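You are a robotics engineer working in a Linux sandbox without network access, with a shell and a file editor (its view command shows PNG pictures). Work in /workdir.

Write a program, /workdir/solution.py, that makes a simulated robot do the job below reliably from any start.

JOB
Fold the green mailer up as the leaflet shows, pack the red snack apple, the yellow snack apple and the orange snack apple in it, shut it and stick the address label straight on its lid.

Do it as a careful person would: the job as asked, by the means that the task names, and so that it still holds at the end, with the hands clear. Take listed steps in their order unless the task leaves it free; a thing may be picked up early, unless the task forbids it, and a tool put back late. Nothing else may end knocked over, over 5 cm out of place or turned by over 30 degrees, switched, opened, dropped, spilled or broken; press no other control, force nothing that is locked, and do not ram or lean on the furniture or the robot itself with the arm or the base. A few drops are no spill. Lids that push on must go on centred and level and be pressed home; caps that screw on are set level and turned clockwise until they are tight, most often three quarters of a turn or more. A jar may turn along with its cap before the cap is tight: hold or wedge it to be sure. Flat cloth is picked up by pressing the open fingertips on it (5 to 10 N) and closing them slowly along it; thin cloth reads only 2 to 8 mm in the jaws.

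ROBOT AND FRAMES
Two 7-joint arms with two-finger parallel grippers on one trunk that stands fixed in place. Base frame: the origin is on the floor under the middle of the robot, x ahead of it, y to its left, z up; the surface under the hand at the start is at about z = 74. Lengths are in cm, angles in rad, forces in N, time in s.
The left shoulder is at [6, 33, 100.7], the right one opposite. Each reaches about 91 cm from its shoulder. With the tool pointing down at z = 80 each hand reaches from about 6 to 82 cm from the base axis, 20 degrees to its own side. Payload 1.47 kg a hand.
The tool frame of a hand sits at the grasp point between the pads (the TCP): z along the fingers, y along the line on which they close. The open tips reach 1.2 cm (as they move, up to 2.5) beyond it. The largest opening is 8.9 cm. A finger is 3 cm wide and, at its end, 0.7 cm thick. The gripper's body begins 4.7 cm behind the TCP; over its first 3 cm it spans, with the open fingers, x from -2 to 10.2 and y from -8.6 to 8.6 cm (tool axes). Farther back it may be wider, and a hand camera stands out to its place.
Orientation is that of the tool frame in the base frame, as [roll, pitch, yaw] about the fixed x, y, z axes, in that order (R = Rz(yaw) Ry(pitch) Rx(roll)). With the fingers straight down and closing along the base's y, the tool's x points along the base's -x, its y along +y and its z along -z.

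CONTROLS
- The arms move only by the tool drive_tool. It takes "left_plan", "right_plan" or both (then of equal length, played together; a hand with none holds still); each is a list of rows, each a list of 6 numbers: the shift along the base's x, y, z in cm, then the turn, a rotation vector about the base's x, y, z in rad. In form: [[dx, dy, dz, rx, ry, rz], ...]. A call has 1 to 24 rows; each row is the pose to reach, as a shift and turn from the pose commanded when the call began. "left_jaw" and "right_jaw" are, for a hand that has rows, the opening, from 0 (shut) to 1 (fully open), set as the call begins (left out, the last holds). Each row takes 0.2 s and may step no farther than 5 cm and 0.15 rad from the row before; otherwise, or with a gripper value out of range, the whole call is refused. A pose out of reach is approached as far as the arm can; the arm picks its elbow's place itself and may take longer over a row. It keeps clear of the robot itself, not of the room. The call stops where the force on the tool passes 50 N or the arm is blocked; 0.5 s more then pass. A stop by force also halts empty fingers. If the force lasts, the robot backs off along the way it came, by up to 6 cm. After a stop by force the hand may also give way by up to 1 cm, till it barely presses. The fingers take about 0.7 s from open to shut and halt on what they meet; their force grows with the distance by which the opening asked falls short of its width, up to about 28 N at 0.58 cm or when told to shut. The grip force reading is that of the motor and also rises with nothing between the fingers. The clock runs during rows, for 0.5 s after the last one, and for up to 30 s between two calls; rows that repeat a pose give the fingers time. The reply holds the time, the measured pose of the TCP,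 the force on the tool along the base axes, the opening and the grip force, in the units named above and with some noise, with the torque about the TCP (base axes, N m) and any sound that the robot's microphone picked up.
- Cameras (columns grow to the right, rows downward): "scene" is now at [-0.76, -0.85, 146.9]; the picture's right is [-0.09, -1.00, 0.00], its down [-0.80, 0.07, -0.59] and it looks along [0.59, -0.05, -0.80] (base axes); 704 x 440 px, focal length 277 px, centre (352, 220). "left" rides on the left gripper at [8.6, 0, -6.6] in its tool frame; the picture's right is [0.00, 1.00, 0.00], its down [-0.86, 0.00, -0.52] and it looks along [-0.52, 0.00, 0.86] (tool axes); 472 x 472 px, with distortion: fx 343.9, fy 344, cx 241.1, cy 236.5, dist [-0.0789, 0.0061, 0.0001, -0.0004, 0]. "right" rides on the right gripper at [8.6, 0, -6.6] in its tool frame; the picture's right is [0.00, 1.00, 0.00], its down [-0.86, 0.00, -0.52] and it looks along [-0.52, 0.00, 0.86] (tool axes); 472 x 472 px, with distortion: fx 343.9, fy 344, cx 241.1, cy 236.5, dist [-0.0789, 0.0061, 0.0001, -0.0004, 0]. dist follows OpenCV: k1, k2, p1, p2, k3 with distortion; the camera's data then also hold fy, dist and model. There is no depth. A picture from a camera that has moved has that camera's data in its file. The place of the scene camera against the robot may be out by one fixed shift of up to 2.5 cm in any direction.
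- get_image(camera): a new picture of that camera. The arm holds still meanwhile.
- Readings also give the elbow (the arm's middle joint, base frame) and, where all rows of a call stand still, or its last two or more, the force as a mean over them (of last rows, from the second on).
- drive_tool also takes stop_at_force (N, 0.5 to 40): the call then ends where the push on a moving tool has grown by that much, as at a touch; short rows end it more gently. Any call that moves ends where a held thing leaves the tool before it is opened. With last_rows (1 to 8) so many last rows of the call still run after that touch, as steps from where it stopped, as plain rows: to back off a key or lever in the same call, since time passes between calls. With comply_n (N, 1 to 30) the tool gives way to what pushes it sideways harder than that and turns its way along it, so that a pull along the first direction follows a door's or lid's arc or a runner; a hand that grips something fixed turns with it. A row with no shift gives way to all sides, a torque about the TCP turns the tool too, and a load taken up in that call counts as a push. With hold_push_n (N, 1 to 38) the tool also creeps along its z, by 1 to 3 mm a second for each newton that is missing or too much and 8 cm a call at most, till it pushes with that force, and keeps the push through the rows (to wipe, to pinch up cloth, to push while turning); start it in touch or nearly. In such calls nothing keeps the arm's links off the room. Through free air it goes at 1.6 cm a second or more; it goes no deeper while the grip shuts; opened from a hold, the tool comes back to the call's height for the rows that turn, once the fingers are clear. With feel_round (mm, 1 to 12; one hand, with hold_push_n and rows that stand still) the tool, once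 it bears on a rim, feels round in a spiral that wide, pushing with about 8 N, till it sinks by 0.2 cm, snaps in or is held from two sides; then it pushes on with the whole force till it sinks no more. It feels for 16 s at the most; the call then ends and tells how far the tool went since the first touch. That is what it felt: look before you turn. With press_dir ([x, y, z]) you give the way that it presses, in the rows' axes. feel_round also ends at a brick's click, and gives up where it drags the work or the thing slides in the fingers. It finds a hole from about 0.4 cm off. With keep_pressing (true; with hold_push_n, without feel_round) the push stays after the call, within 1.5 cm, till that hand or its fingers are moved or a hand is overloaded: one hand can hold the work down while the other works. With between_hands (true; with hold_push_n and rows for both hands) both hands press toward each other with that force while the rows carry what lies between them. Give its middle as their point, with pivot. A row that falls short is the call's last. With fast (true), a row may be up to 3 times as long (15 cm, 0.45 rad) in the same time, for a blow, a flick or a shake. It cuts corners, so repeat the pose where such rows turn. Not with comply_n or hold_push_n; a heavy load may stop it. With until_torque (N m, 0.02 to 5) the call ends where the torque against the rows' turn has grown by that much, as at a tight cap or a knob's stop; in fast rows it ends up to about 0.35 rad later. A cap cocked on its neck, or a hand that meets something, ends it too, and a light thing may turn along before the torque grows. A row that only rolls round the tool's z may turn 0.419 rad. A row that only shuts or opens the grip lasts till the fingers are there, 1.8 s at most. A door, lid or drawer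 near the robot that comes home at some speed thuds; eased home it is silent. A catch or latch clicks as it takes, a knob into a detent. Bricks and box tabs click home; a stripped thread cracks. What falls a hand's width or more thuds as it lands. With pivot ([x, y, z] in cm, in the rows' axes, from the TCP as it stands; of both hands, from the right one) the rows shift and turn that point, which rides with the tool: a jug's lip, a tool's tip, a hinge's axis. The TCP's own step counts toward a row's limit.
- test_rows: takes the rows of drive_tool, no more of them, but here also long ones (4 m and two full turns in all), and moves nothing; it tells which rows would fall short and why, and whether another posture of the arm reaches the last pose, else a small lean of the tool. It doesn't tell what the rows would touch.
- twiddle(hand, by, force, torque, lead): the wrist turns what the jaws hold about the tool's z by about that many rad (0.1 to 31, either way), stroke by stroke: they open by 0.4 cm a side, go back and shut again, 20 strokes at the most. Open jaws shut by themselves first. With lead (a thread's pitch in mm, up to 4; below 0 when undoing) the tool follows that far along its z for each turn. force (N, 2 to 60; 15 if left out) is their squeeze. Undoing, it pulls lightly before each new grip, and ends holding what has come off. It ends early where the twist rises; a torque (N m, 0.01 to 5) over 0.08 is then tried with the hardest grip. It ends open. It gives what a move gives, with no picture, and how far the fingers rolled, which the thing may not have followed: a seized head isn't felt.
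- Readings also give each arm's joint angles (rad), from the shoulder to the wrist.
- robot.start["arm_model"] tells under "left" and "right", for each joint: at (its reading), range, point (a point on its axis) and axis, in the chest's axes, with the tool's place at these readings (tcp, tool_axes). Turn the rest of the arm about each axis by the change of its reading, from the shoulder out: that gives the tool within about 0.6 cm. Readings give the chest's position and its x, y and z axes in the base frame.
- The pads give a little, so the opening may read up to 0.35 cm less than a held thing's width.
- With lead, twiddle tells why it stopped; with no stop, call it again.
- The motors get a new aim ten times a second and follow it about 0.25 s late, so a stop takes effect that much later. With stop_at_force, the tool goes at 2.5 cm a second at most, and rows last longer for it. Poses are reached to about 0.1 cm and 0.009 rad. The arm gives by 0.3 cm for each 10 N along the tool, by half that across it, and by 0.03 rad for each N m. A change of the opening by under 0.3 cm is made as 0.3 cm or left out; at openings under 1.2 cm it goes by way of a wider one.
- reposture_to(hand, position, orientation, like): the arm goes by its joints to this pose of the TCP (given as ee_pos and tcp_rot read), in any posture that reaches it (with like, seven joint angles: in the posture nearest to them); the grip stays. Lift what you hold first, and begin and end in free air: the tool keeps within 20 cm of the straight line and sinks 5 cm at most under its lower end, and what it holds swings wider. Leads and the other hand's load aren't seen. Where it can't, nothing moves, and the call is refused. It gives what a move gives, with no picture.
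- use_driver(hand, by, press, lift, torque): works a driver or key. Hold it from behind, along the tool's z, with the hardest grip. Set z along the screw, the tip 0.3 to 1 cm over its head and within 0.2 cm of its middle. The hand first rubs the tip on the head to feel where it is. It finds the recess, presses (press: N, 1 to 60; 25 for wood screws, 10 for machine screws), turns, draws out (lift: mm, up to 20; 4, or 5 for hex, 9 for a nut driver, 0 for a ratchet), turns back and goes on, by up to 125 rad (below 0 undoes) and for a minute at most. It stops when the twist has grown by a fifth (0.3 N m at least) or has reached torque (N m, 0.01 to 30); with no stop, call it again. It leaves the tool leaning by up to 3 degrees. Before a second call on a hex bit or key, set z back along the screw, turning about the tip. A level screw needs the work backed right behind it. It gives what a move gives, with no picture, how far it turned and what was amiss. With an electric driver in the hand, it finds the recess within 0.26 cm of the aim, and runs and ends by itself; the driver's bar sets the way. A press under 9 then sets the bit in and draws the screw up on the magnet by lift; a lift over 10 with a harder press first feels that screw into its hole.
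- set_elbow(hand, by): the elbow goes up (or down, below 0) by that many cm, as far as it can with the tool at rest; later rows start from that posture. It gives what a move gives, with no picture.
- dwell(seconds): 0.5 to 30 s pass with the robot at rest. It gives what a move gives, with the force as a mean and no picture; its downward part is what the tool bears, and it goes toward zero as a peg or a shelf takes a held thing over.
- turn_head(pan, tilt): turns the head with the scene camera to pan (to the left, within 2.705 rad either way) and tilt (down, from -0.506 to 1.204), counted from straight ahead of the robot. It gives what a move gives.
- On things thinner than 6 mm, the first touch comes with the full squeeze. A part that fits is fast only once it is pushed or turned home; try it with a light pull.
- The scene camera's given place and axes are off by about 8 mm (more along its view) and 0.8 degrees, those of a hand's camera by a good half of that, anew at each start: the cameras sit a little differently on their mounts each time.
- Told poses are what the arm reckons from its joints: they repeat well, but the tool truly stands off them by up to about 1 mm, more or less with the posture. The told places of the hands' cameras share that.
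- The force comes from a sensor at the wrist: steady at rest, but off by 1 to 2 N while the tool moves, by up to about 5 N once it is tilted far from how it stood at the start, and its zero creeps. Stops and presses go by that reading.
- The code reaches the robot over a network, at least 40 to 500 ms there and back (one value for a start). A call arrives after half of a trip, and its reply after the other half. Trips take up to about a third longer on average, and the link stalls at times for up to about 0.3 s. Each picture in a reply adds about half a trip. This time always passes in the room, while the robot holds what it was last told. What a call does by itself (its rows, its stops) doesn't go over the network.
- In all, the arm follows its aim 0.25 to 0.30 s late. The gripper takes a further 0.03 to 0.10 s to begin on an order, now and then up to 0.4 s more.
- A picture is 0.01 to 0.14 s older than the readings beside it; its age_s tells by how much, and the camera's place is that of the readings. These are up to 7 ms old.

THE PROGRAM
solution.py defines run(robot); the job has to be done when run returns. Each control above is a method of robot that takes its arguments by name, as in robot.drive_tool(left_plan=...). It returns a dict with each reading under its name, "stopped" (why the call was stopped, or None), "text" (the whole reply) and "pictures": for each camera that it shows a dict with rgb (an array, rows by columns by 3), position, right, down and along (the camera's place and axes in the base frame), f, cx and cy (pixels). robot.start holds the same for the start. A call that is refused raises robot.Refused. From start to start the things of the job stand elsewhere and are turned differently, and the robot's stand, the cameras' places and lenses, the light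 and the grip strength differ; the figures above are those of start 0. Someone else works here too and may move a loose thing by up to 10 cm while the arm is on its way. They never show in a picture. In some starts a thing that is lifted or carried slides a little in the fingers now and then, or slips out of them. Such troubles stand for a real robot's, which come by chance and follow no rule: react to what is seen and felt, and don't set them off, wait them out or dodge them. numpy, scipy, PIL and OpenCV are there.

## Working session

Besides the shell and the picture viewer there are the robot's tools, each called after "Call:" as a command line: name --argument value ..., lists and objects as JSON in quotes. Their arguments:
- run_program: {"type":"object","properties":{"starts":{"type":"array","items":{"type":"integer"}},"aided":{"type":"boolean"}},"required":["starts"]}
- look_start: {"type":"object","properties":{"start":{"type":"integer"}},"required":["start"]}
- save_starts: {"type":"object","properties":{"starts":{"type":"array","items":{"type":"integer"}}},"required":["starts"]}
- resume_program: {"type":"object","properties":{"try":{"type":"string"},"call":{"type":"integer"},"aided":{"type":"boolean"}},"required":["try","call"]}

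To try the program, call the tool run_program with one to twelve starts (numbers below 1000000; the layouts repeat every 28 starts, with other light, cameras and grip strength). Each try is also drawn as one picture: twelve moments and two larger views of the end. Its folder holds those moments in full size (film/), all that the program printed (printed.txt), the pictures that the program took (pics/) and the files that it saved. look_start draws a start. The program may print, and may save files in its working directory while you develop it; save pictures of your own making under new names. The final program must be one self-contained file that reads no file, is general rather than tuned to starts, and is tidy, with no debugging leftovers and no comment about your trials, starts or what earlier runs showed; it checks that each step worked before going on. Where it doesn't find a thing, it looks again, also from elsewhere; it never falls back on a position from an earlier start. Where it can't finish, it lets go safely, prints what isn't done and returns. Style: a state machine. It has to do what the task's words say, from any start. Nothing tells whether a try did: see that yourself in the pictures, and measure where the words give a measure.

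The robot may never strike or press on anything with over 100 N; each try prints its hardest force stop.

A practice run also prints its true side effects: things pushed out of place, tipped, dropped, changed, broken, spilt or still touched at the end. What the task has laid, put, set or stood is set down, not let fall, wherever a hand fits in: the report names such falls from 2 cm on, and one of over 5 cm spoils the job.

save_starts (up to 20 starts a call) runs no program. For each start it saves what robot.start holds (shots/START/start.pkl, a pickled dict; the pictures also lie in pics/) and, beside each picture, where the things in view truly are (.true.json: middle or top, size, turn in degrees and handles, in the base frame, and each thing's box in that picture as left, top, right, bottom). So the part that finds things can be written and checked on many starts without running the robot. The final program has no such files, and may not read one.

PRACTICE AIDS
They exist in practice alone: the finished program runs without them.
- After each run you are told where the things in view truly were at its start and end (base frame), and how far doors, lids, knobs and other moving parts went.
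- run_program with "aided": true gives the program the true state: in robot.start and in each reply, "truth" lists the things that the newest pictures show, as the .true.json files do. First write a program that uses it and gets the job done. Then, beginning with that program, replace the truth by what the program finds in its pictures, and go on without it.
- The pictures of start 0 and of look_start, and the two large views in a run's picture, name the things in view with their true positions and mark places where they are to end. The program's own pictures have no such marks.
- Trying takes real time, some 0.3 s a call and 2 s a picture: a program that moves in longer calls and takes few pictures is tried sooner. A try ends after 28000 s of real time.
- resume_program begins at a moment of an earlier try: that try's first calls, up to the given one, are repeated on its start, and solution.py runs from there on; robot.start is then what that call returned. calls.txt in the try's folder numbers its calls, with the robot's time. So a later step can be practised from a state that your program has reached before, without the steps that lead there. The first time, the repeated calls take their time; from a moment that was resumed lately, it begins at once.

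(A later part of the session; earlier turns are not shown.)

```bash
cd /workdir && cat src/e_job.py | head -330
```

```text
# ---------------------------------------------------------------- the job

class Job:
    """The state machine. Each state does one step and checks it; the next one follows unless it names another."""

    TRIES = 4

    def __init__(self, robot):
        self.robot, self.bot = robot, Bot(robot, self.clearance)
        self.eyes, (self.left, self.right) = Eyes(self.bot), self.bot.arms
        self.room = self.plan = None
        self.worker, self.holder, self.hold_at = self.right, None, None
        self.apples, self.packed, self.load = [], 0, None
        self.pinch, self.labelled = None, False
        left, right = (lambda step, arm=arm: functools.partial(step, arm) for arm in self.bot.arms)
        self.states = {
            'survey': self.survey, 'slide': self.slide, 'back wall': self.back_wall, 'front wall': self.front_wall,
            'right ears': right(self.ears), 'left ears': left(self.ears),
            'left flap': left(self.flap), 'left latch': left(self.latch),
            'right flap': right(self.flap), 'right latch': right(self.latch),
            'place': self.place, 'pack': self.pack, 'right wing': self.right_wing, 'left wing': self.left_wing,
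            'tuck': self.tuck, 'crease': self.crease, 'shut': self.shut,
            'peel': self.peel, 'stick': self.stick, 'smooth': self.smooth}

    def run(self, state='survey'):
        names, failures = [*self.states, 'done'], collections.Counter()
        while state != 'done':
            try:
                state = self.states[state]() or names[names.index(state) + 1]
            except (Trouble, self.robot.Refused) as trouble:
                print(f'{state}: {trouble}')
                failures[state] += 1
                self.back_off()
                if failures[state] == self.TRIES:
                    self.put_label_back()
                    print('Not done:', ', '.join(names[names.index(state):-1]))
                    return
                state = getattr(trouble, 'back_to', None) or state
        print('The mailer is folded, packed, shut and labelled.')

    # Moving about and looking.

    def clearance(self, arm, points):
        """How near points of this arm's hand come to anything that is known."""
        other = self.bot.other(arm)
        gaps = [apart(points, hand_points(other.pose, other.gap)) - 5]
        gaps += [apart(points, [(*apple, TABLE + APPLE)]) - APPLE for apple in self.apples]
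        if self.room:
            gaps += [self.room.clearance(points), apart(points, MAILER.surface(self.eyes.state))]
        return min(gaps)

    def stand_aside(self, *arms):
        for arm in arms or self.bot.arms:
            if arm is self.holder:
                self.let_go()
            if norm(arm.aim.p - aside(arm).p) > 2:
                arm.travel(aside(arm))

    def look(self, hand, *loose):
        self.worker = hand
        lookout(hand, self.eyes.box)
        return self.eyes.track([hand], loose)

    def approach(self, poise, arms, *loose):
        """Goes to poses near the mailer and looks, till the mailer lies where it was expected."""
        for _ in range(3):
            expected = self.eyes.box
            poise(expected)
            if self.eyes.track(arms, loose).near(expected, 1.5, 5):
                return self.eyes.box
        raise Trouble('the mailer does not stay in its place')

    def angle(self, hinge):
        return self.eyes.state[hinge]

    def expect(self, hinge, low, high, back_to=None):
        if not low <= self.angle(hinge) <= high:
            name = hinge if isinstance(hinge, str) else f'{"right" if hinge[1] > 0 else "left"} {hinge[0]}'
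            raise Trouble(f'the {name} panel stands at {self.angle(hinge):.0f} degrees', back_to)

    def careful(self):
        return contextlib.suppress(Trouble, self.robot.Refused)

    def back_off(self):
        """Takes the hands away, sets a carried apple down and looks at what has become of the mailer."""
        for arm in self.bot.arms:
            if arm is not self.holder and arm.pose.p[2] < TABLE + 26:
                with self.careful():
                    if arm.gap < 2 and not (self.pinch and arm is self.left):
                        arm.grip(3)
                    arm.move(arm.aim.back(8), arm.aim.back(10) + 4 * UP)
        with self.careful():
            if self.holder:
                self.let_go()
        with self.careful():
            if self.load:
                self.park('pack' if self.angle(('outer', 1)) > 80 else 'slide')
        with self.careful():
            self.stand_aside()
            if self.plan:
                self.eyes.track([])
        with self.careful():
            if self.plan:
                self.look(self.worker)
                self.stand_aside()

    def put_label_back(self):
        if self.pinch:
            with self.careful():
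                grip = label_grip(self.room.feeder, self.pinch) + UP
                self.left.travel(grip + 10 * UP)
                self.left.move(grip, step=1)
                self.left.grip(4)
                self.left.move(grip.back(8))
                self.stand_aside()

    # Holding the mailer by its lid.

    def hold(self, arm, station):
        if self.holder is not arm:
            if self.holder:
                self.stand_aside(self.holder)
            box = self.approach(lambda box: poise_at_lid(arm, box, self.angle('back'), self.angle('lid')),
                                [arm], 'back')
            self.holder, self.hold_at = arm, (box, self.angle('back'), self.angle('lid'))
            grip_lid(arm, *self.hold_at)
        if not 0.12 < arm.gap < 0.6:
            raise Trouble('the lid is not between the fingers')
        if not station.near(self.hold_at[0], 3, 8):
            self.stand_aside(self.bot.other(arm))
        self.hold_at = (station, *self.hold_at[1:])
        arm.move(lid_grip(arm, *self.hold_at), step=1.5)
        self.eyes.state = placed(self.eyes.state, station)

    def let_go(self):
        """Eases the back wall to where it will stay by itself, and leaves the lid."""
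        arm, self.holder = self.holder, None
        for shape in (self.eyes.state, *self.eyes.shapes):
            shape['wing', 1] = min(shape['wing', 1], LID_CREASED['wing', 1])
            if shape['back'] > 80 > max(shape['outer', 1], shape['outer', -1]):
                shape.update(BACK_UP)
        if self.hold_at and 0.12 < arm.gap < 0.6:
            box, back, lid = self.hold_at
            arm.move(*[lid_grip(arm, box, angle, lid) for angle in np.linspace(back, self.angle('back'), 5)], step=1.5)
        leave_lid(arm)

    def ready(self, stage, *loose):
        """Makes room for a stage, brings the mailer there by its lid and looks at it.
        If it is not where the hand has put it, the lid has slid in the fingers and is gripped anew."""
        self.clear_way(stage)
        hand, station = self.plan.hands[stage], self.plan.stations[stage]
        self.hold(self.bot.other(hand), station)
        if not self.look(hand, *loose).near(station, 0.8, 2.2):
            self.let_go()
            self.hold(self.bot.other(hand), station)
            self.look(hand, *loose)
        return self.eyes.box

    # The other things on the table.

    def inside(self, apple):
        return self.angle(('outer', 1)) > 80 and (np.abs(self.eyes.box.local((*apple, 0))[:2]) < (10, 6.5)).all()

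    def loose_apples(self, view):
        return [apple for apple in spot_apples(view, self.eyes.state) if not self.inside(apple)]

    def find_apples(self):
        """Looks for the apples that are not packed: with the head, and then with the hands."""
        self.stand_aside(self.right)
        self.apples = self.loose_apples(self.eyes.view('scene'))
        for arm, (x, y) in itertools.product((self.right, self.left), ((12, -45), (32, -40), (32, -12), (8, -15))):
            if len(self.apples) + self.packed >= 3:
                return
            pose = viewpoint(arm, self.room, vec(self.room.edge(0) + x, y * arm.side, TABLE), 130, 30)
            if pose:
                self.stand_aside()
                arm.travel(pose, gap=OPEN)
                self.apples += [apple for apple in self.loose_apples(self.eyes.view(arm.name))
                                if all(norm(apple - known) > 4 for known in self.apples)]
        if len(self.apples) + self.packed < 3:
            raise Trouble('an apple is missing')

    def check_table(self, stage):
        """Looks whether an apple or the feeder has been moved. If so, finds it and plans anew."""
        view = self.eyes.view('scene')
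        feeder_moved = feeder_has_left(view, placed(self.eyes.state, self.room.feeder), self.bot.arms)
        if len(self.apples) + self.packed < 3 or self.apples and any(
                all(norm(apple - known) > 4 for known in self.apples) for apple in self.loose_apples(view)):
            self.find_apples()
        if feeder_moved:
            self.stand_aside()
            if label := spot_label(self.eyes.view('scene'), self.eyes.state):
                self.room.feeder = frame_of(label)
                self.plan.lay_out(stage, None if stage == 'slide' else self.eyes.box)

    def reachable(self, arm, poses):
        """The first of these poses at an apple that the arm reaches from above without touching anything."""
        return next((pose for pose in poses if self.clearance(arm, np.concatenate(
            [hand_points(pose.back(distance), OPEN) for distance in (0, 2, 5)])) > 0.8
            and arm.kinematics.follows([pose + 11 * UP, pose.back(6), pose])), None)

    def pick(self, apple, tool, off=0.0):
        self.apples = [other for other in self.apples if other is not apple]
        for _ in range(3):
            arm, grip = next(((arm, grip) for arm in (self.right, self.left) if (
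                grip := self.reachable(arm, apple_grips(arm, apple, tool, off)))), (None, None))
            if not grip:
                raise Trouble('an apple is out of reach')
            if arm is self.left:
                self.stand_aside()
            elif arm is self.holder:
                self.let_go()
            arm.travel(grip + 11 * UP, gap=OPEN)
            seen = [place for place in self.loose_apples(self.eyes.view(arm.name))
                    if all(norm(place - other) > 3 for other in self.apples)]
            if not seen:
                raise Trouble('an apple is not where it was')
            place = min(seen, key=lambda place: norm(place - apple))
            shift, apple = vec(*(place - apple), 0), place
            if norm(shift) < 2:
                self.load = arm, grip.R
                take_apple(arm, grip + shift)
                return self.check_load()
        raise Trouble('an apple does not stay in its place')

    def check_load(self):
        arm = self.load[0]
        if not 4.3 < arm.gap < 6.3:
            self.load = None
            raise Trouble('there is no apple in the hand')
        return arm

    def park(self, stage):
        arm, tool = self.check_load(), self.load[1]
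        for place in self.plan.parking_places(arm.pose.p[:2], self.apples, stage)[:60]:
            put = self.reachable(arm, apple_grips(arm, place, tool, leans=[0]))
            if put:
                arm.travel(put + 9 * UP)
                set_apple_down(self.check_load(), put, 2.5, 2.5)
                self.load, self.apples = None, self.apples + [place]
                arm.move(put + 11 * UP)
                return
        raise Trouble('there is no place to park an apple')

    def clear_way(self, stage):
        """Parks the apples that stand where a stage needs room."""
        self.check_table(stage)
        while blocking := [apple for apple in self.apples if not self.plan.free_stages(apple, stage)]:
            self.pick(min(blocking, key=lambda apple: apple[1]), axes(-UP, X))
            self.park(stage)

    # The states that fold the box.

    def survey(self):
        """Finds everything, and the errors of the cameras, and plans the work."""
        for arm in self.bot.arms:
            with self.careful():
                arm.swing_to(aside(arm))
        self.stand_aside()
        for pan, tilt in ((None, None), (-0.1, 0.9), (0.3, 0.8), (-0.4, 0.8)):
            if tilt:
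                self.robot.turn_head(pan=pan, tilt=tilt)
            views = [self.eyes.view('scene')]
            blank, label = spot_blank(views[0], self.eyes.state), spot_label(views[0], self.eyes.state)
            if blank and label:
                break
        else:
            raise Trouble('the blank or the label is not in sight')
        self.eyes.state.update(blank)
        self.room = Room(views[0], self.eyes.state, label, spot_apples(views[0], self.eyes.state))
        for arm in self.bot.arms:
            for heading, height in ((205, 27), (320, 20), (80, 27)):
                if pose := viewpoint(arm, self.room, self.eyes.box.point(*PIVOT), heading, height):
                    arm.travel(pose, gap=OPEN)
                    views.append(self.eyes.view(arm.name))
            self.stand_aside(arm)
        self.eyes.calibrate(views)
        label = spot_label(views[0], self.eyes.state) or label
        self.room = Room(views[0], self.eyes.state, label, spot_apples(views[0], self.eyes.state))
        self.find_apples()
        self.plan = Plan(self.bot, self.room)

    def slide(self):
        """Brings the flat blank to the table's edge, with its lid away from the robot."""
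        self.check_table('slide')
        strokes = self.plan.slide(self.eyes.box)
        self.clear_way('slide')
        for fingers, way in strokes:
            self.stand_aside()
            blank = self.approach(functools.partial(poise_at_notches, self.bot, fingers), self.bot.arms)
            if not blank.near(way[0], 3, 8):
                raise Trouble('the blank is not where it should be')
            steer_blank(self.bot, fingers, blend(blank, way[1]) + way[2:])
            self.eyes.state = placed(self.eyes.state, way[-1])
            self.eyes.track(self.bot.arms)
        if not self.eyes.box.near(self.plan.stations['back wall'], 1.5, 4):
            raise Trouble('the blank did not follow the fingers')

    def back_wall(self):
        if self.angle('back') < 40:
            self.clear_way('back wall')
            hand = self.plan.hands['back wall']
            helper = self.bot.other(hand)
            blank = self.approach(functools.partial(poise_at_tuck, hand, helper), [helper])
            if not blank.near(self.plan.stations['back wall'], 2, 6) and self.angle('back') < 10:
                raise Trouble('the blank has been moved', 'slide')
            self.eyes.foresee(BACK_UP, {'back': 25}, loose=['back'])
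            get_under_tuck(hand, helper, blank, 12.8 + self.room.edge(blank.y) - blank.x)
            sweep_back_wall(hand, helper, blank)
            self.eyes.track([helper])
        self.expect('back', 40, 75)

    def front_wall(self):
        self.clear_way('front wall')
        hand, station = self.plan.hands['front wall'], self.plan.stations['front wall']
        helper = self.bot.other(hand)
        if not self.look(hand, 'front').near(station, 2.5, 6):
            self.hold(hand, station)
            self.let_go()
            self.look(hand, 'front')
        if self.angle('front') < 40:
            pin_base(helper, self.eyes.box, 2.5)
            blank = self.eyes.track([hand])
            self.eyes.foresee({'front': 52}, {'front': 20}, loose=['front'])
            raise_front_wall(hand, blank)
            poise_at_front_wall(hand, blank)
            self.eyes.track([hand])
            self.expect('front', 40, 110)
```

```bash
cd /workdir && cat src/e_job.py | tail -n +331
```

```text
        for force in (27, 31, 35):
            if self.angle('front') < 88.5:
                blank = self.eyes.box
                self.eyes.foresee(FRONT_UP, {'front': 70}, loose=['front', 'back'])
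                pin_base(helper, blank, 4.3)
                poise_at_front_wall(hand, blank)
                fold_front_wall(hand, helper, blank, force)
                self.look(hand)
        self.expect('front', 84, 110)

    def ears(self, hand):
        box = self.ready(f'{hand.name} ears')
        done, ears = ears_in(hand.side), [('front ear', hand.side), ('back ear', hand.side)]
        self.eyes.foresee(done, {**done, ears[0]: -41}, {**done, ears[1]: 0}, loose=['front'])
        fold_ears(hand, box, self.hold_at[1])
        self.look(hand)
        for ear in ears:
            self.expect(ear, 80, 105)

    def curl(self, hand):
        return self.angle(('top', hand.side)) + self.angle(('inner', hand.side))

    def stand_front_wall(self, hand):
        """A front wall that leans out lifts its ears into the side flap's way."""
        for angle in (86, 88):
            if self.angle('front') < 84.5:
                self.eyes.foresee({'front': angle}, loose=['front'])
                nudge_front_wall(hand, self.eyes.box, angle)
                self.look(hand)

    def flap(self, hand):
        """Raises a side flap and curls it over the ears."""
        side = hand.side
        if self.curl(hand) < 35:
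            self.ready(f'{hand.name} flap', 'front')
            self.stand_front_wall(hand)
            box, hold_at = self.eyes.box, self.hold_at
            self.eyes.foresee({**raised(side), 'back': 88, 'lid': 3}, {**flap(side, 30, 0, 0), 'back': 88, 'lid': 3},
                              loose=[('outer', side), ('inner', side)])
            self.hold_at = (hold_at[0], 89, 2)
            raise_side(hand, self.holder, box, *hold_at)
            self.look(hand)
        if self.curl(hand) < 35:
            raise Trouble('the side flap is not curled')

    def latch(self, hand):
        """Latches the side flap inside the box, where its tabs click into the floor."""
        side, clicks = hand.side, self.bot.clicks
        if self.angle(('outer', side)) < 80:
            self.ready(f'{hand.name} latch', 'front', ('outer', side), ('inner', side))
            self.stand_front_wall(hand)
            hold_at, self.hold_at = self.hold_at, (self.hold_at[0], 89, 2)
            stand_back_wall(self.holder, *hold_at)
            self.eyes.state.update(back=88, lid=3)
            box = self.eyes.track([hand])
            self.eyes.foresee(latched(side), sprung(side), loose=['front'])
            latch_side(hand, box, self.curl(hand) > 78)
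            box = self.look(hand)
            for _ in range(2):
                if self.angle(('outer', side)) > 80:
                    self.eyes.foresee({}, sprung(side))
                    seat_side(hand, box)
                    box = self.look(hand)
                if self.bot.clicks > clicks:
                    break
        self.expect(('outer', side), 85, 95)

    # The states that pack the box and shut it.

    def place(self):
        """Sets the box where it is to be packed, and sees that both sides hold by themselves."""
        self.ready('pack')
        self.stand_aside(self.left)
        self.eyes.foresee({}, sprung(1), sprung(-1), loose=['back'])
        self.look(self.right)
        for arm in self.bot.arms:
            self.expect(('outer', arm.side), 85, 95, f'{arm.name} latch')

    def pack(self):
        """Counts the apples in the box, and puts the next one where there is most room."""
        self.stand_aside(self.left)
        box = self.approach(functools.partial(look_inside, self.right), [self.right])
        packed = [box.local((*apple, 0))[:2] for apple in spot_apples(self.eyes.views[1], self.eyes.state)
                  if self.inside(apple)]
        self.packed = len(packed)
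        if self.packed >= 3:
            self.apples = []
            return None
        self.check_table('pack')
        slot = max(SLOTS, key=lambda slot: min([4.5] + [norm(apple - slot[:2]) for apple in packed]))
        arm = self.pick(min(self.apples, key=lambda apple: norm(apple - box.origin[:2])),
                        slot_pose(box, slot).R, slot[2])
        box = self.approach(lambda box: arm.travel(over_slot(box, slot)), [])
        set_apple_down(self.check_load(), slot_pose(box, slot), 7.5, 0.7)
        self.load = None
        arm.move(over_slot(box, slot))
        return 'pack'

    def wing(self, hand, box):
        hinge = 'wing', hand.side
        self.eyes.foresee({hinge: 95}, {hinge: 45})
        fold_wing(hand, box)
        self.look(hand)
        self.expect(hinge, 80, 110)

    def right_wing(self):
        self.wing(self.right, self.ready('close'))

    def hold_wing(self):
        """Hands the mailer over to the right hand, which holds the lid together with its wing."""
        if self.holder is not self.right:
            grip_wing(self.right, self.look(self.right))
            if self.holder:
                self.let_go()
            self.holder, self.hold_at = self.right, None
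            self.eyes.state['wing', 1] = 172
        if not 0.4 < self.right.gap < 1.2:
            self.let_go()
            raise Trouble('the wing is not between the fingers')
        return self.look(self.left)

    def left_wing(self):
        self.wing(self.left, self.hold_wing())

    def tuck(self):
        box = self.hold_wing()
        self.eyes.foresee(TUCK_CREASED, {'tuck': 30}, loose=['tuck'])
        fold_tuck(self.left, box)
        self.look(self.left)
        self.expect('tuck', 40, 80)

    def crease(self):
        if self.angle('lid') < 15 or self.holder:
            box = self.hold_wing()
            self.eyes.foresee(LID_CREASED, {**LID_CREASED, 'lid': 0}, loose=['lid'])
            self.holder = None
            crease_lid(self.right, box)
            self.look(self.right)
        self.expect('lid', 15, 60)

    def shut(self):
        if self.angle('lid') < 86:
            lookout(self.left, self.eyes.box)
            box = self.look(self.right)
            self.eyes.foresee(SHUT, AJAR, loose=['lid'])
            shut_lid(self.right, self.left, box)
            self.look(self.right)
        self.expect('lid', 86, 105)
        return 'smooth' if self.labelled else None

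    # The states that label it.

    def fit_label(self, label, views):
        state, count = LABEL.fit({**self.eyes.state, **label}, {'x': 1, 'y': 1, 'yaw': 4}, views, 'dark')
        if count < 12:
            raise Trouble('the label does not look as expected')
        return frame_of(state)

    def peel(self):
        self.stand_aside()
        views = [self.eyes.view('scene')]
        label = spot_label(views[0], self.eyes.state)
        if not label:
            raise Trouble('the label is not on its feeder')
        self.room.feeder = frame_of(label)
        if pose := viewpoint(self.left, self.room, self.room.feeder.point(0, 0, FEEDER_TOP), 230, 17):
            self.left.travel(pose, gap=OPEN)
            views.append(self.eyes.view('left'))
        feeder = self.room.feeder = self.fit_label(label, views)
        pinch = self.plan.pinches(self.eyes.box)[0]
        poise_at_label(self.left, feeder, pinch)
        if not self.fit_label(placed({}, feeder), [self.eyes.view('scene'), self.eyes.view('left')]).near(feeder, 1, 5):
            raise Trouble('the feeder has been moved')
        peel_label(self.left, feeder, pinch)
        self.pinch = pinch

    def hanging_label(self, spot):
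        """Looks at the label as it hangs over the lid. Tells how it sits in the fingers and bends, or None."""
        root = ORIGIN.carried(label_grip(Frame(0, 0, 0), self.pinch, 0), self.left.pose)
        views = [self.eyes.view('scene'), self.eyes.view('left')]
        for heading in (25, 100):
            if pose := viewpoint(self.right, self.room, spot.point(0, 0, LID_TOP + 4), heading, 18):
                self.right.travel(pose, gap=0)
                views.append(self.eyes.view('right'))
        spreads = {'x': 0.5, 'y': 0.5, 'yaw': 6, 'droop': 6, 'sag': 5, 'curl': 2}
        state, count = LABEL.fit({**self.eyes.state, **HANGING, 'root': root}, spreads, views, 'card', (24, 14, 8, 4, 3))
        return {key: state[key] for key in HANGING} if count >= 20 else None

    def stick(self):
        if self.labelled:
            return
        spot = label_spot(self.look(self.right))
        hover_label(self.left, spot, self.pinch)
        held = self.hanging_label(spot)
        if not held and self.left.gap < 0.015:
            self.pinch = None
            raise Trouble('the label is not in the fingers', 'peel')
        if not label_spot(self.eyes.track([self.right])).near(spot, 1, 4):
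            raise Trouble('the mailer has been moved')
        pinch, self.pinch, self.labelled = self.pinch, None, True
        lay_label(self.left, self.right, spot, pinch, held or HANGING)

    def smooth(self):
        """Presses the label down all over, and looks at the finished mailer."""
        self.stand_aside(self.left)
        self.eyes.foresee({}, AJAR, loose=['lid'])
        spot = label_spot(self.look(self.right))
        self.expect('lid', 86, 105, 'shut')
        smooth_label(self.right, spot)
        look_inside(self.right, self.eyes.box)
        spot = label_spot(self.eyes.track([self.right]))
        state, count = LABEL.fit(placed({**self.eyes.state, 'root': ORIGIN + (LID_TOP - FEEDER_TOP) * UP}, spot),
                                 {'x': 1, 'y': 1, 'yaw': 5}, self.eyes.views, 'card')
        self.stand_aside()
        if count < 15:
            raise Trouble('the label is not seen on the lid')
        if not frame_of(state).near(spot, 1.5, 4):
            print('The label is not quite straight or not quite in its place.')


def run(robot):
    Job(robot).run()
```

```bash
cd /workdir && cat src/b_sight.py
```

```text
# ---------------------------------------------------------------- seeing

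class View:
    """One picture with its camera, and the kinds of colour in it."""

    def __init__(self, camera, picture):
        self.camera = camera
        self.position = np.array(picture['position'], float)
        self.axes = np.column_stack([picture[key] for key in ('right', 'down', 'along')])
        self.focal = vec(picture['f'], picture.get('fy', picture['f']))
        self.centre = vec(picture['cx'], picture['cy']) - 0.5
        self.dist = np.array(picture.get('dist', np.zeros(5)), float)
        rgb = cv2.GaussianBlur(np.asarray(picture['rgb'], np.float32), (0, 0), 0.7) + 4
        self.shape = rgb.shape[:2]
        lowest = rgb.min(axis=2)
        grey = lowest > 0.72 * rgb.max(axis=2)
        white = np.median(rgb[grey & (lowest >= np.percentile(lowest[grey], 60))], axis=0)
        red, green, blue = np.moveaxis(rgb / white, 2, 0)
        low, high = np.minimum(np.minimum(red, green), blue), np.maximum(np.maximum(red, green), blue)
        self.level = red
        self.colours = {
            'card': (green > 1.22 * red) & (blue > 0.58 * green) & (blue < 1.03 * green) & (green > 0.09),
            'pale': (low > 0.45) & (low > 0.76 * high),
            'dark': (high < 0.55) & (green < 1.22 * red) & (blue > 0.9 * green) & (red < 1.25 * green),
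            'fruit': (red > 1.55 * blue) & (red > 1.1 * green) & (red > 0.3)}

    def card(self):
        """Where the card shows, without specks and without the leaflet's small drawings of it."""
        _, labels, stats, _ = cv2.connectedComponentsWithStats(self.colours['card'].astype(np.uint8))
        return self.colours['card'] & (stats[:, 4] > 300)[labels]

    def place(self, mounts):
        """The camera's place and axes, corrected for how it sits on its mount."""
        error = np.array([mounts[self.camera, i] for i in range(6)])
        return self.position + self.axes @ error[:3], self.axes @ spin(error[3:])

    def project(self, points, mounts):
        position, R = self.place(mounts)
        local = (points - position) @ R
        flat = local[..., :2] / np.maximum(local[..., 2:], 0.5)
        r = np.minimum((flat ** 2).sum(axis=-1, keepdims=True), 2.0)
        k1, k2, _, _, k3 = self.dist
        return self.centre + self.focal * flat * (1 + r * (k1 + r * (k2 + r * k3)))

    def rays(self, pixels, mounts):
        position, R = self.place(mounts)
        flat = cv2.undistortPoints(((pixels - self.centre) / self.focal).reshape(-1, 1, 2), np.eye(3),
                                   self.dist * vec(1, 1, 0, 0, 1)).reshape(-1, 2)
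        rays = np.c_[flat, np.ones(len(flat))] @ R.T
        return position, rays / np.linalg.norm(rays, axis=1, keepdims=True)

    def chart(self, colour, points, mounts):
        """Whether each of a grid of points shows that colour."""
        return sample(self.colours[colour], self.project(points, mounts)) > 0.5


def sample(image, pixels):
    pixels = np.clip(pixels, -9, 9999).astype(np.float32)
    return cv2.remap(image.astype(np.float32), pixels[..., 0], pixels[..., 1], cv2.INTER_LINEAR)


def grid(xs, ys, z):
    x, y = np.meshgrid(xs, ys, indexing='ij')
    return np.stack([x, y, np.full(x.shape, float(z))], axis=-1)


def mirrored(half):
    return half + [(-x, y) for x, y in half[::-1]]


def rectangle(x0, x1, y0, y1):
    return [(x0, y0), (x1, y0), (x1, y1), (x0, y1)]


class Sheet:
    """Flat panels joined by hinges. A state gives its x, y and yaw and each hinge's angle."""

    def __init__(self, panels, height, thickness, colour):
        self.panels, self.height, self.thickness, self.colour = panels, height, thickness, colour
        self.corners, self.rims = [], []
        for _, _, _, outline in panels.values():
            corners = np.c_[outline, np.zeros(len(outline))]
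            rims = []
            for start, end in zip(corners, np.roll(corners, -1, axis=0)):
                count = max(1, round(norm(end - start) / 0.8))
                rims += [(start + (end - start) * (i + 0.5) / count, unit(end - start)) for i in range(count)]
            self.corners.append(corners)
            self.rims.append(np.array(rims))

    def frames(self, state):
        root = state.get('root', ORIGIN)
        frames = {None: (root.R @ rot(UP, state['yaw']), root.p + root.R @ vec(state['x'], state['y'], self.height))}
        for name, (parent, hinge, outward, _) in self.panels.items():
            R, shift = frames[parent]
            turn, hinge = rot(np.cross(outward, UP), state.get(name, 0)), vec(*hinge, 0)
            frames[name] = R @ turn, shift + R @ (hinge - turn @ hinge)
        return [frames[name] for name in self.panels]

    def rim(self, state):
        """Points along the panels' edges on both faces, and the edges' directions."""
        frames = self.frames(state)
        points = np.concatenate([rims[:, 0] @ R.T + shift + self.thickness / 2 * vec(-1, 1)[:, None, None] * R[:, 2]
                                 for (R, shift), rims in zip(frames, self.rims)], axis=1)
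        return points, np.concatenate([rims[:, 1] @ R.T for (R, _), rims in zip(frames, self.rims)])

    def surface(self, state):
        """Points on the panels' edges and in their middles."""
        return np.concatenate([np.r_[rims[::2, 0], corners.mean(axis=0, keepdims=True)] @ R.T + shift
                               for (R, shift), rims, corners in zip(self.frames(state), self.rims, self.corners)])

    def silhouette(self, state, view):
        mask = np.zeros(view.shape, np.uint8)
        for (R, shift), corners in zip(self.frames(state), self.corners):
            slab = corners @ R.T + shift + self.thickness / 2 * vec(-1, 1)[:, None, None] * R[:, 2]
            pixels = np.clip(view.project(slab.reshape(-1, 3), state), -2000, 2000)
            cv2.fillConvexPoly(mask, cv2.convexHull((pixels * 8).round().astype(np.int32)), 1, shift=3)
        return mask > 0

    def edges(self, state, view, background, reach):
        """Looks across the silhouette for the sheet's edge. Gives which rim points were met and where."""
        faces, directions = self.rim(state)
        pixels = view.project(faces, state)
        along = view.project(faces[0] + 0.1 * directions, state) - pixels[0]
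        across = along[:, ::-1] * vec(1, -1) / (np.linalg.norm(along, axis=1, keepdims=True) + 1e-9)
        normals, index = np.r_[across, -across], np.tile(np.arange(len(across)), 2)
        face = (((pixels[1] - pixels[0])[index] * normals).sum(axis=1) > 0).astype(int)
        start = pixels[face, index]
        covered = sample(self.silhouette(state, view), start[:, None] + normals[:, None] * vec(-2, 2, 4, 6)[:, None])
        keep = (covered[:, 0] > 0.5) & (covered[:, 1:].max(axis=1) < 0.3)
        if not keep.any():
            return np.zeros(0, int), np.zeros(0, int), np.zeros((0, 2)), np.zeros((0, 2))
        face, index, start, normals = face[keep], index[keep], start[keep], normals[keep]
        offsets = np.arange(-reach - 3, reach + 3.1, 0.5)
        lines = start[:, None] + normals[:, None] * offsets[:, None]
        level = sample(view.level, lines)
        valid = (sample(view.colours[self.colour], lines)[:, :-12] > 0.6) & (
            sample(view.colours[background], lines)[:, 12:] > 0.6)
        slope = np.abs(level[:, 7:-5] - level[:, 5:-7])
        best = (slope * valid / (1 + (offsets[6:-6] / (1.5 * reach)) ** 2)).argmax(axis=1)
        rows, near = np.arange(len(best))[:, None], np.clip(best[:, None] + np.arange(-2, 3), 0, slope.shape[1] - 1)
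        weights = slope[rows, near] ** 3 + 1e-12
        found = start + normals * ((offsets[6:-6][near] * weights).sum(axis=1) / weights.sum(axis=1))[:, None]
        met = (valid & (slope > 0.04))[rows[:, 0], best]
        return face[met], index[met], found[met], normals[met]

    def fit(self, state, spreads, views, background='pale', reaches=(14, 8, 4, 3)):
        """Adjusts the values named in spreads to the pictures. Also tells how many rim points agree."""
        names, scale = list(spreads), np.array(list(spreads.values()), float)
        first, change = np.array([state[name] for name in names], float), np.zeros(len(names))

        def adjusted(change):
            return {**state, **dict(zip(names, first + change * scale))}

        def misses(change):
            trial = adjusted(change)
            faces = self.rim(trial)[0]
            return np.concatenate([((view.project(faces[face, index], trial) - found) * normals).sum(axis=1)
                                   for view, (face, index, found, normals) in zip(views, edges)])

        for reach in reaches:
            edges = [self.edges(adjusted(change), view, background, reach) for view in views]
            miss = misses(change)
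            slopes = np.column_stack([misses(change + 0.01 * step) - miss for step in np.eye(len(names))]) / 0.01
            step = np.zeros(len(names))
            for width in np.geomspace(reach, reach / 4, 6):
                weights = 0.3 / (1 + ((miss + slopes @ step) / width) ** 2) ** 2
                step = -np.linalg.solve(slopes.T * weights @ slopes + np.eye(len(names)),
                                        slopes.T * weights @ miss + change)
            change = change + step
        return adjusted(change), int((np.abs(misses(change)) < 1.5).sum())


def mailer_panels():
    """The die-cut blank (X along the box, Y toward its lid): parent, hinge point, way outward, outline."""
    panels = {
        'base': (None, (0, 0), X, rectangle(-10.33, 10.33, -5.9, 5.9)),
        'front': ('base', (0, -5.9), -Y, rectangle(-10, 10, -12.8, -5.9)),
        'back': ('base', (0, 5.9), Y, rectangle(-10, 10, 5.9, 12.78)),
        'lid': ('back', (0, 12.78), Y, rectangle(-9.2, 9.2, 12.78, 24.27)),
        'tuck': ('lid', (0, 24.27), Y, mirrored([(8.7, 24.27), (8.7, 28.6), (8.4, 29.6), (7.7, 30.3), (6.7, 30.6)]))}
    ear = [(10, 6.1), (15.35, 6.5), (15.35, 11), (13, 12.33), (10, 12.55)]
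    wing = [(9.2, 13.05), (11.1, 13.65), (13.2, 15.4), (15.1, 17.9), (15.1, 21.45), (9.2, 23.55)]
    for side in (1, -1):
        for name, parent, hinge, outline in (
                ('outer', 'base', 10.33, rectangle(10.33, 17.23, -5.95, 5.95)),
                ('top', ('outer', side), 17.23, rectangle(17.23, 17.91, -5.95, 5.95)),
                ('inner', ('top', side), 17.91, [(17.91, -5.6), (24.55, -5.25), (24.55, 5.25), (17.91, 5.6)]),
                ('front ear', 'front', 10, [(x, -y) for x, y in ear]),
                ('back ear', 'back', 10, ear),
                ('wing', 'lid', 9.2, wing)):
            panels[name, side] = (parent, (side * hinge, 0), side * X, [(side * x, y) for x, y in outline])
    return panels


MAILER = Sheet(mailer_panels(), TABLE + 0.15, 0.3, 'card')
FEEDER_TOP = 7.5
LABEL = Sheet({'held': (None, (0, 0), X, rectangle(-5, -1.67, -5, -1.67)),
               'droop': ('held', (0, -1.67), Y, rectangle(-5, -1.67, -1.67, 5)),
               'sag': ('droop', (-1.67, 0), X, rectangle(-1.67, 1.67, -5, 5)),
               'curl': ('sag', (1.67, 0), X, rectangle(1.67, 5, -5, 5))}, TABLE + FEEDER_TOP, 0.02, 'pale')
FEEDER = Sheet({'block': (None, (0, 0), X, rectangle(-6, 6, -2, 8.3))}, TABLE + 3.7, 7.4, 'dark')
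APPLE = 2.65


def place_of(state):
    return {key: state[key] for key in ('x', 'y', 'yaw')}


def frame_of(state):
    return Frame(state['x'], state['y'], state['yaw'])


def placed(state, frame):
    return {**state, 'x': frame.x, 'y': frame.y, 'yaw': frame.yaw}


def grown(mask, cells):
    disc = cv2.getStructuringElement(cv2.MORPH_ELLIPSE, (2 * cells + 1, 2 * cells + 1))
    return cv2.dilate(mask.astype(np.uint8), disc) > 0


def largest_patch(mask):
    _, labels, stats, _ = cv2.connectedComponentsWithStats(mask.astype(np.uint8))
    return labels == 1 + stats[1:, 4].argmax() if len(stats) > 1 else mask


def best_match(picture, pattern_at):
    """Slides and turns a pattern over a chart. Gives the score, the cell and the angle of the best place."""
    best = (-np.inf, None, None)
    for yaw in range(-180, 180, 4):
        scores = cv2.filter2D(picture.astype(np.float32), -1, pattern_at(yaw), borderType=cv2.BORDER_CONSTANT)
        if scores.max() > best[0]:
            best = (scores.max(), np.unravel_index(scores.argmax(), scores.shape), yaw)
    return best


def stamp(outlines, yaw, half, cell):
    """Outlines turned by yaw and drawn about the middle of a small chart."""
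    size = round(half / cell)
    chart = np.zeros((2 * size + 1, 2 * size + 1), np.uint8)
    for outline in outlines:
        cells = np.array(outline)[:, :2] @ rot(UP, yaw)[:2, :2].T / cell + size
        cv2.fillPoly(chart, [(cells[:, ::-1] * 8).round().astype(np.int32)], 1, shift=3)
    return chart.astype(np.float32)


def spot_blank(view, mounts):
    """The rough place of the flat blank anywhere on the table, or None."""
    points = grid(np.arange(10, 110), np.arange(-70, 60), TABLE)
    chart = view.chart('card', points, mounts) - 0.5 * view.chart('pale', points, mounts)
    score, cell, yaw = best_match(chart, lambda yaw: stamp(MAILER.corners, yaw, 33, 1))
    return {'x': points[cell][0], 'y': points[cell][1], 'yaw': yaw} if score > 500 else None


def spot_label(view, mounts):
    """The rough place of the label on its dark feeder, or None."""
    points = grid(np.arange(22, 95, 0.5), np.arange(-25, 70, 0.5), TABLE + FEEDER_TOP)
    dark, pale = view.chart('dark', points, mounts), view.chart('pale', points, mounts)

    def pattern(yaw):
        paper = stamp([rectangle(-4.6, 4.6, -5, 4.6)], yaw, 12, 0.5)
        block = stamp([rectangle(-5.8, 5.8, -1.5, 8)], yaw, 12, 0.5) * (
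            1 - stamp([rectangle(-4.9, 4.9, -5, 5)], yaw, 12, 0.5))
        return block / block.sum() - paper / paper.sum()

    score, cell, yaw = best_match(dark.astype(float) - pale, pattern)
    trials = [LABEL.fit({**mounts, 'x': points[cell][0], 'y': points[cell][1], 'yaw': (yaw + turn) % 360 - 180},
                        {'x': 1, 'y': 1, 'yaw': 6}, [view], 'dark', (6, 4, 3))[0] for turn in (0, 90, 180, 270)]

    def likeness(state):
        block = FEEDER.silhouette(state, view) & ~LABEL.silhouette(state, view)
        return view.colours['dark'][block].sum() - view.colours['pale'][block].sum()

    return place_of(max(trials, key=likeness)) if score > 0.9 else None


def feeder_has_left(view, state, arms):
    """Whether the feeder's place shows no feeder, as far as no arm hides it."""
    block = np.uint8(~grown(~FEEDER.silhouette(state, view) | LABEL.silhouette(state, view), 1))
    for point in np.concatenate([arm.links for arm in arms]):
        depth = (point - view.position) @ view.axes[:, 2]
        if depth > 10:
            cv2.circle(block, view.project(point, state).astype(int).tolist(), int(12 * view.focal[0] / depth), 0, -1)
    return block.sum() > 150 and view.colours['pale'][block > 0].mean() > 0.3


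def spot_apples(view, mounts):
    """The middles of the apples that stand on the table, from their round outlines."""
    mask = cv2.morphologyEx(view.colours['fruit'].astype(np.uint8), cv2.MORPH_OPEN, np.ones((3, 3), np.uint8))
    height, apples = TABLE + APPLE, []
    for contour in cv2.findContours(mask, cv2.RETR_EXTERNAL, cv2.CHAIN_APPROX_NONE)[0]:
        blob = cv2.drawContours(np.zeros_like(mask), [contour], 0, 1, -1)
        depth = cv2.distanceTransform(np.pad(blob, 1), cv2.DIST_L2, 5)[1:-1, 1:-1]
        eye, rim = view.rays(contour[:, 0].astype(float), mounts)
        while depth.max() > 4:
            row, column = np.unravel_index(depth.argmax(), depth.shape)
            ray = view.rays(vec(column, row), mounts)[1][0]
            distance = (height - eye[2]) / min(ray[2], -0.05)
            radius = APPLE * view.focal[0] / distance
            if not 0.65 * radius < depth.max() < 1.5 * radius:
                break
            cv2.circle(depth, (int(column), int(row)), round(1.25 * radius), 0, -1)
            fit = least_squares(lambda xy: np.linalg.norm(np.cross(rim, vec(*xy, height) - eye), axis=1) - APPLE,
                                (eye + distance * ray)[:2], loss='cauchy', f_scale=0.25)
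            if (np.abs(fit.fun) < 0.45).sum() > 2.2 * radius and 20 < fit.x[0] < 100 and abs(fit.x[1]) < 75:
                apples.append(fit.x)
    return apples


class Room:
    """What stays where it is: the table's edges, the wall on its right, the leaflet and the label feeder."""

    CELL, BLUR, WALL_GAP = 0.25, 1.5, 7
    POINTS = grid(np.arange(15, 115, CELL), np.arange(-95, 95, CELL), TABLE)

    def __init__(self, view, state, feeder, apples):
        self.feeder = frame_of(feeder)
        xs, ys = self.POINTS[:, 0, 0], self.POINTS[0, :, 1]
        pixels = view.project(self.POINTS, state)
        level = cv2.GaussianBlur(view.level, (0, 0), 0.8)
        plain = view.colours['pale'] & (np.hypot(*np.gradient(level)) < 0.02 * level)
        covered = sample(grown(MAILER.silhouette(state, view) | FEEDER.silhouette({**state, **feeder}, view), 5),
                         pixels) > 0.5
        for apple in apples:
            covered |= np.linalg.norm(self.POINTS[..., :2] - apple, axis=-1) < 7
        plain = sample(plain, pixels) > 0.5
        top = largest_patch(grown(~grown(~(plain | covered), 4), 4))
        bare = grown(top & plain, 6) & view.chart('pale', self.POINTS, state)
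        columns = np.flatnonzero((top & plain).sum(axis=0) > 60)
        front = xs[bare[:, columns].argmax(axis=0)]
        if len(columns) < 200:
            raise Trouble('the table top is not in sight')
        self.line = vec(0, np.percentile(front, 35))
        for width in (3, 1.5, 0.7):
            near = np.abs(front - self.edge(ys[columns])) < width
            self.line = np.polyfit(ys[columns][near], front[near], 1)
        depth = self.POINTS[..., 0] - self.edge(self.POINTS[..., 1])
        self.right = float(np.median(ys[bare[(xs > self.edge(0) + 12) & (xs < self.edge(0) + 36)].argmax(axis=1)]))
        clutter = ~top & (depth > 25) & (depth < 64) & (ys > self.right + 3) & (ys < ys[columns[-1]] - 10)
        leaflet = np.zeros(top.shape, np.uint8)
        cells = cv2.findNonZero(largest_patch(grown(~grown(~clutter, 8), 8)).astype(np.uint8))
        if cells is not None:
            cv2.fillConvexPoly(leaflet, cv2.convexHull(cells), 1)
        leaflet = np.maximum.accumulate(leaflet)
        outside, inside = (cv2.distanceTransform(mask, cv2.DIST_L2, 5) for mask in (1 - leaflet, leaflet))
        self.to_leaflet = self.CELL * (outside - inside) + self.BLUR

    def edge(self, y):
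        """The x of the table's front edge."""
        return np.polyval(self.line, y)

    def clearance(self, points):
        """How near the points come to the feeder, the wall or the leaflet, which leans back."""
        beyond = np.abs(self.feeder.local(points) - vec(0, 3.15, 0)) - vec(6, 5.15, FEEDER_TOP)
        height = points[:, 2:] - TABLE
        cells = ((points[:, :2] - height * vec(0.35, 0) - self.POINTS[0, 0, :2]) / self.CELL).astype(int)
        cells = np.clip(cells, 0, np.array(self.to_leaflet.shape) - 1)
        return min(np.linalg.norm(np.maximum(beyond, 0), axis=1).min(), self.to_leaflet[tuple(cells.T)].min(),
                   points[:, 1].min() - self.right + self.WALL_GAP)


class Eyes:
    """The cameras, and what they have shown of the mailer."""

    CAMERAS = {'scene': 1.0, 'left': 0.6, 'right': 0.6}

    def __init__(self, bot):
        self.bot, self.views, self.shapes, self.loose = bot, [], [], []
        self.state = dict.fromkeys([*MAILER.panels, *itertools.product(self.CAMERAS, range(6))], 0.0)

    @property
    def box(self):
        return frame_of(self.state)

    def view(self, camera):
        return View(camera, self.bot.ask('get_image', camera=camera)['pictures'][camera])

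    def calibrate(self, views):
        """Finds the flat blank and the errors of the cameras' mounts together."""
        spreads = {'x': 3, 'y': 3, 'yaw': 5}
        for camera, scale in self.CAMERAS.items():
            spreads.update({(camera, i): scale * spread for i, spread in enumerate((0.6, 0.6, 1.2) + 3 * (0.014,))})
        state, count = MAILER.fit(self.state, spreads, views, reaches=(30, 20, 14, 8, 4, 3, 3))
        if min(MAILER.fit(state, {'x': 0.01}, [view], reaches=(3,))[1] for view in views) < 35:
            raise Trouble('the pictures of the blank do not agree')
        self.state = state

    def stray(self, state):
        """The share of the card near the mailer in the scene picture that lies outside its outline."""
        distance = cv2.distanceTransform(np.uint8(~MAILER.silhouette(state, self.views[0])), cv2.DIST_L2, 3)
        near = distance[self.views[0].card & (distance < 50)]
        return (near > 3).sum() / max(len(near), 1)

    def foresee(self, *shapes, loose=()):
        """Notes the shapes that the next piece of work may leave, the intended one first."""
        now = {hinge: self.state[hinge] for hinge in MAILER.panels}
        self.shapes, self.loose = [{**now, **shape} for shape in (*shapes, {})], list(loose)

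    def track(self, arms, loose=()):
        """Looks with the head and these arms. Finds the mailer's place, the likeliest shape and the loose hinges."""
        self.views = [self.view(camera) for camera in ('scene', *(arm.name for arm in arms))]
        shapes, loose = self.shapes or [{}], list(dict.fromkeys([*self.loose, *loose]))
        spreads = {'x': 1.5, 'y': 1.5, 'yaw': 4, **dict.fromkeys(loose, 6)}

        def fitted(state):
            state = MAILER.fit(state, spreads, self.views, reaches=(14, 8))[0]
            for hinge in loose:
                trials = {turn: {**state, hinge: state[hinge] + turn} for turn in range(-18, 19, 3)}
                state = trials[min(trials, key=lambda turn: self.mismatch(trials[turn]) + 0.0006 * abs(turn))]
            return MAILER.fit(state, spreads, self.views, reaches=(8, 4, 3))

        def likeliest(state):
            fits = [fitted({**state, **shape}) for shape in shapes]
            return min(fits, key=lambda fit: self.mismatch(fit[0]) - 0.004 * (fit is fits[0]))

        state, count = likeliest(self.state)
        if count < 50 or self.stray(state) > 0.04:
            trials = [MAILER.fit({**state, 'x': self.box.x + dx, 'y': self.box.y + dy, 'yaw': self.box.yaw + turn},
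                                 {'x': 5, 'y': 5, 'yaw': 12}, self.views[:1], reaches=(20, 14, 8))[0]
                      for dx, dy, turn in itertools.product((-7, 0, 7), (-7, 0, 7), (-20, 0, 20))]
            state, count = likeliest(min([state, *trials], key=self.mismatch))
        if count < 50 or self.stray(state) > 0.15:
            raise Trouble('the mailer does not look as expected')
        self.state = state
        if arms:
            self.shapes, self.loose = [], []
        return self.box

    def mismatch(self, state):
        """How many pixels of the last pictures speak against a state, as a share of the mailer's own."""
        total = 0
        for view in self.views:
            drawn = MAILER.silhouette(state, view)
            total += ((drawn & view.colours['pale']).sum() + (view.card & ~drawn).sum()) / max(view.card.sum(), 2000)
        return total
```

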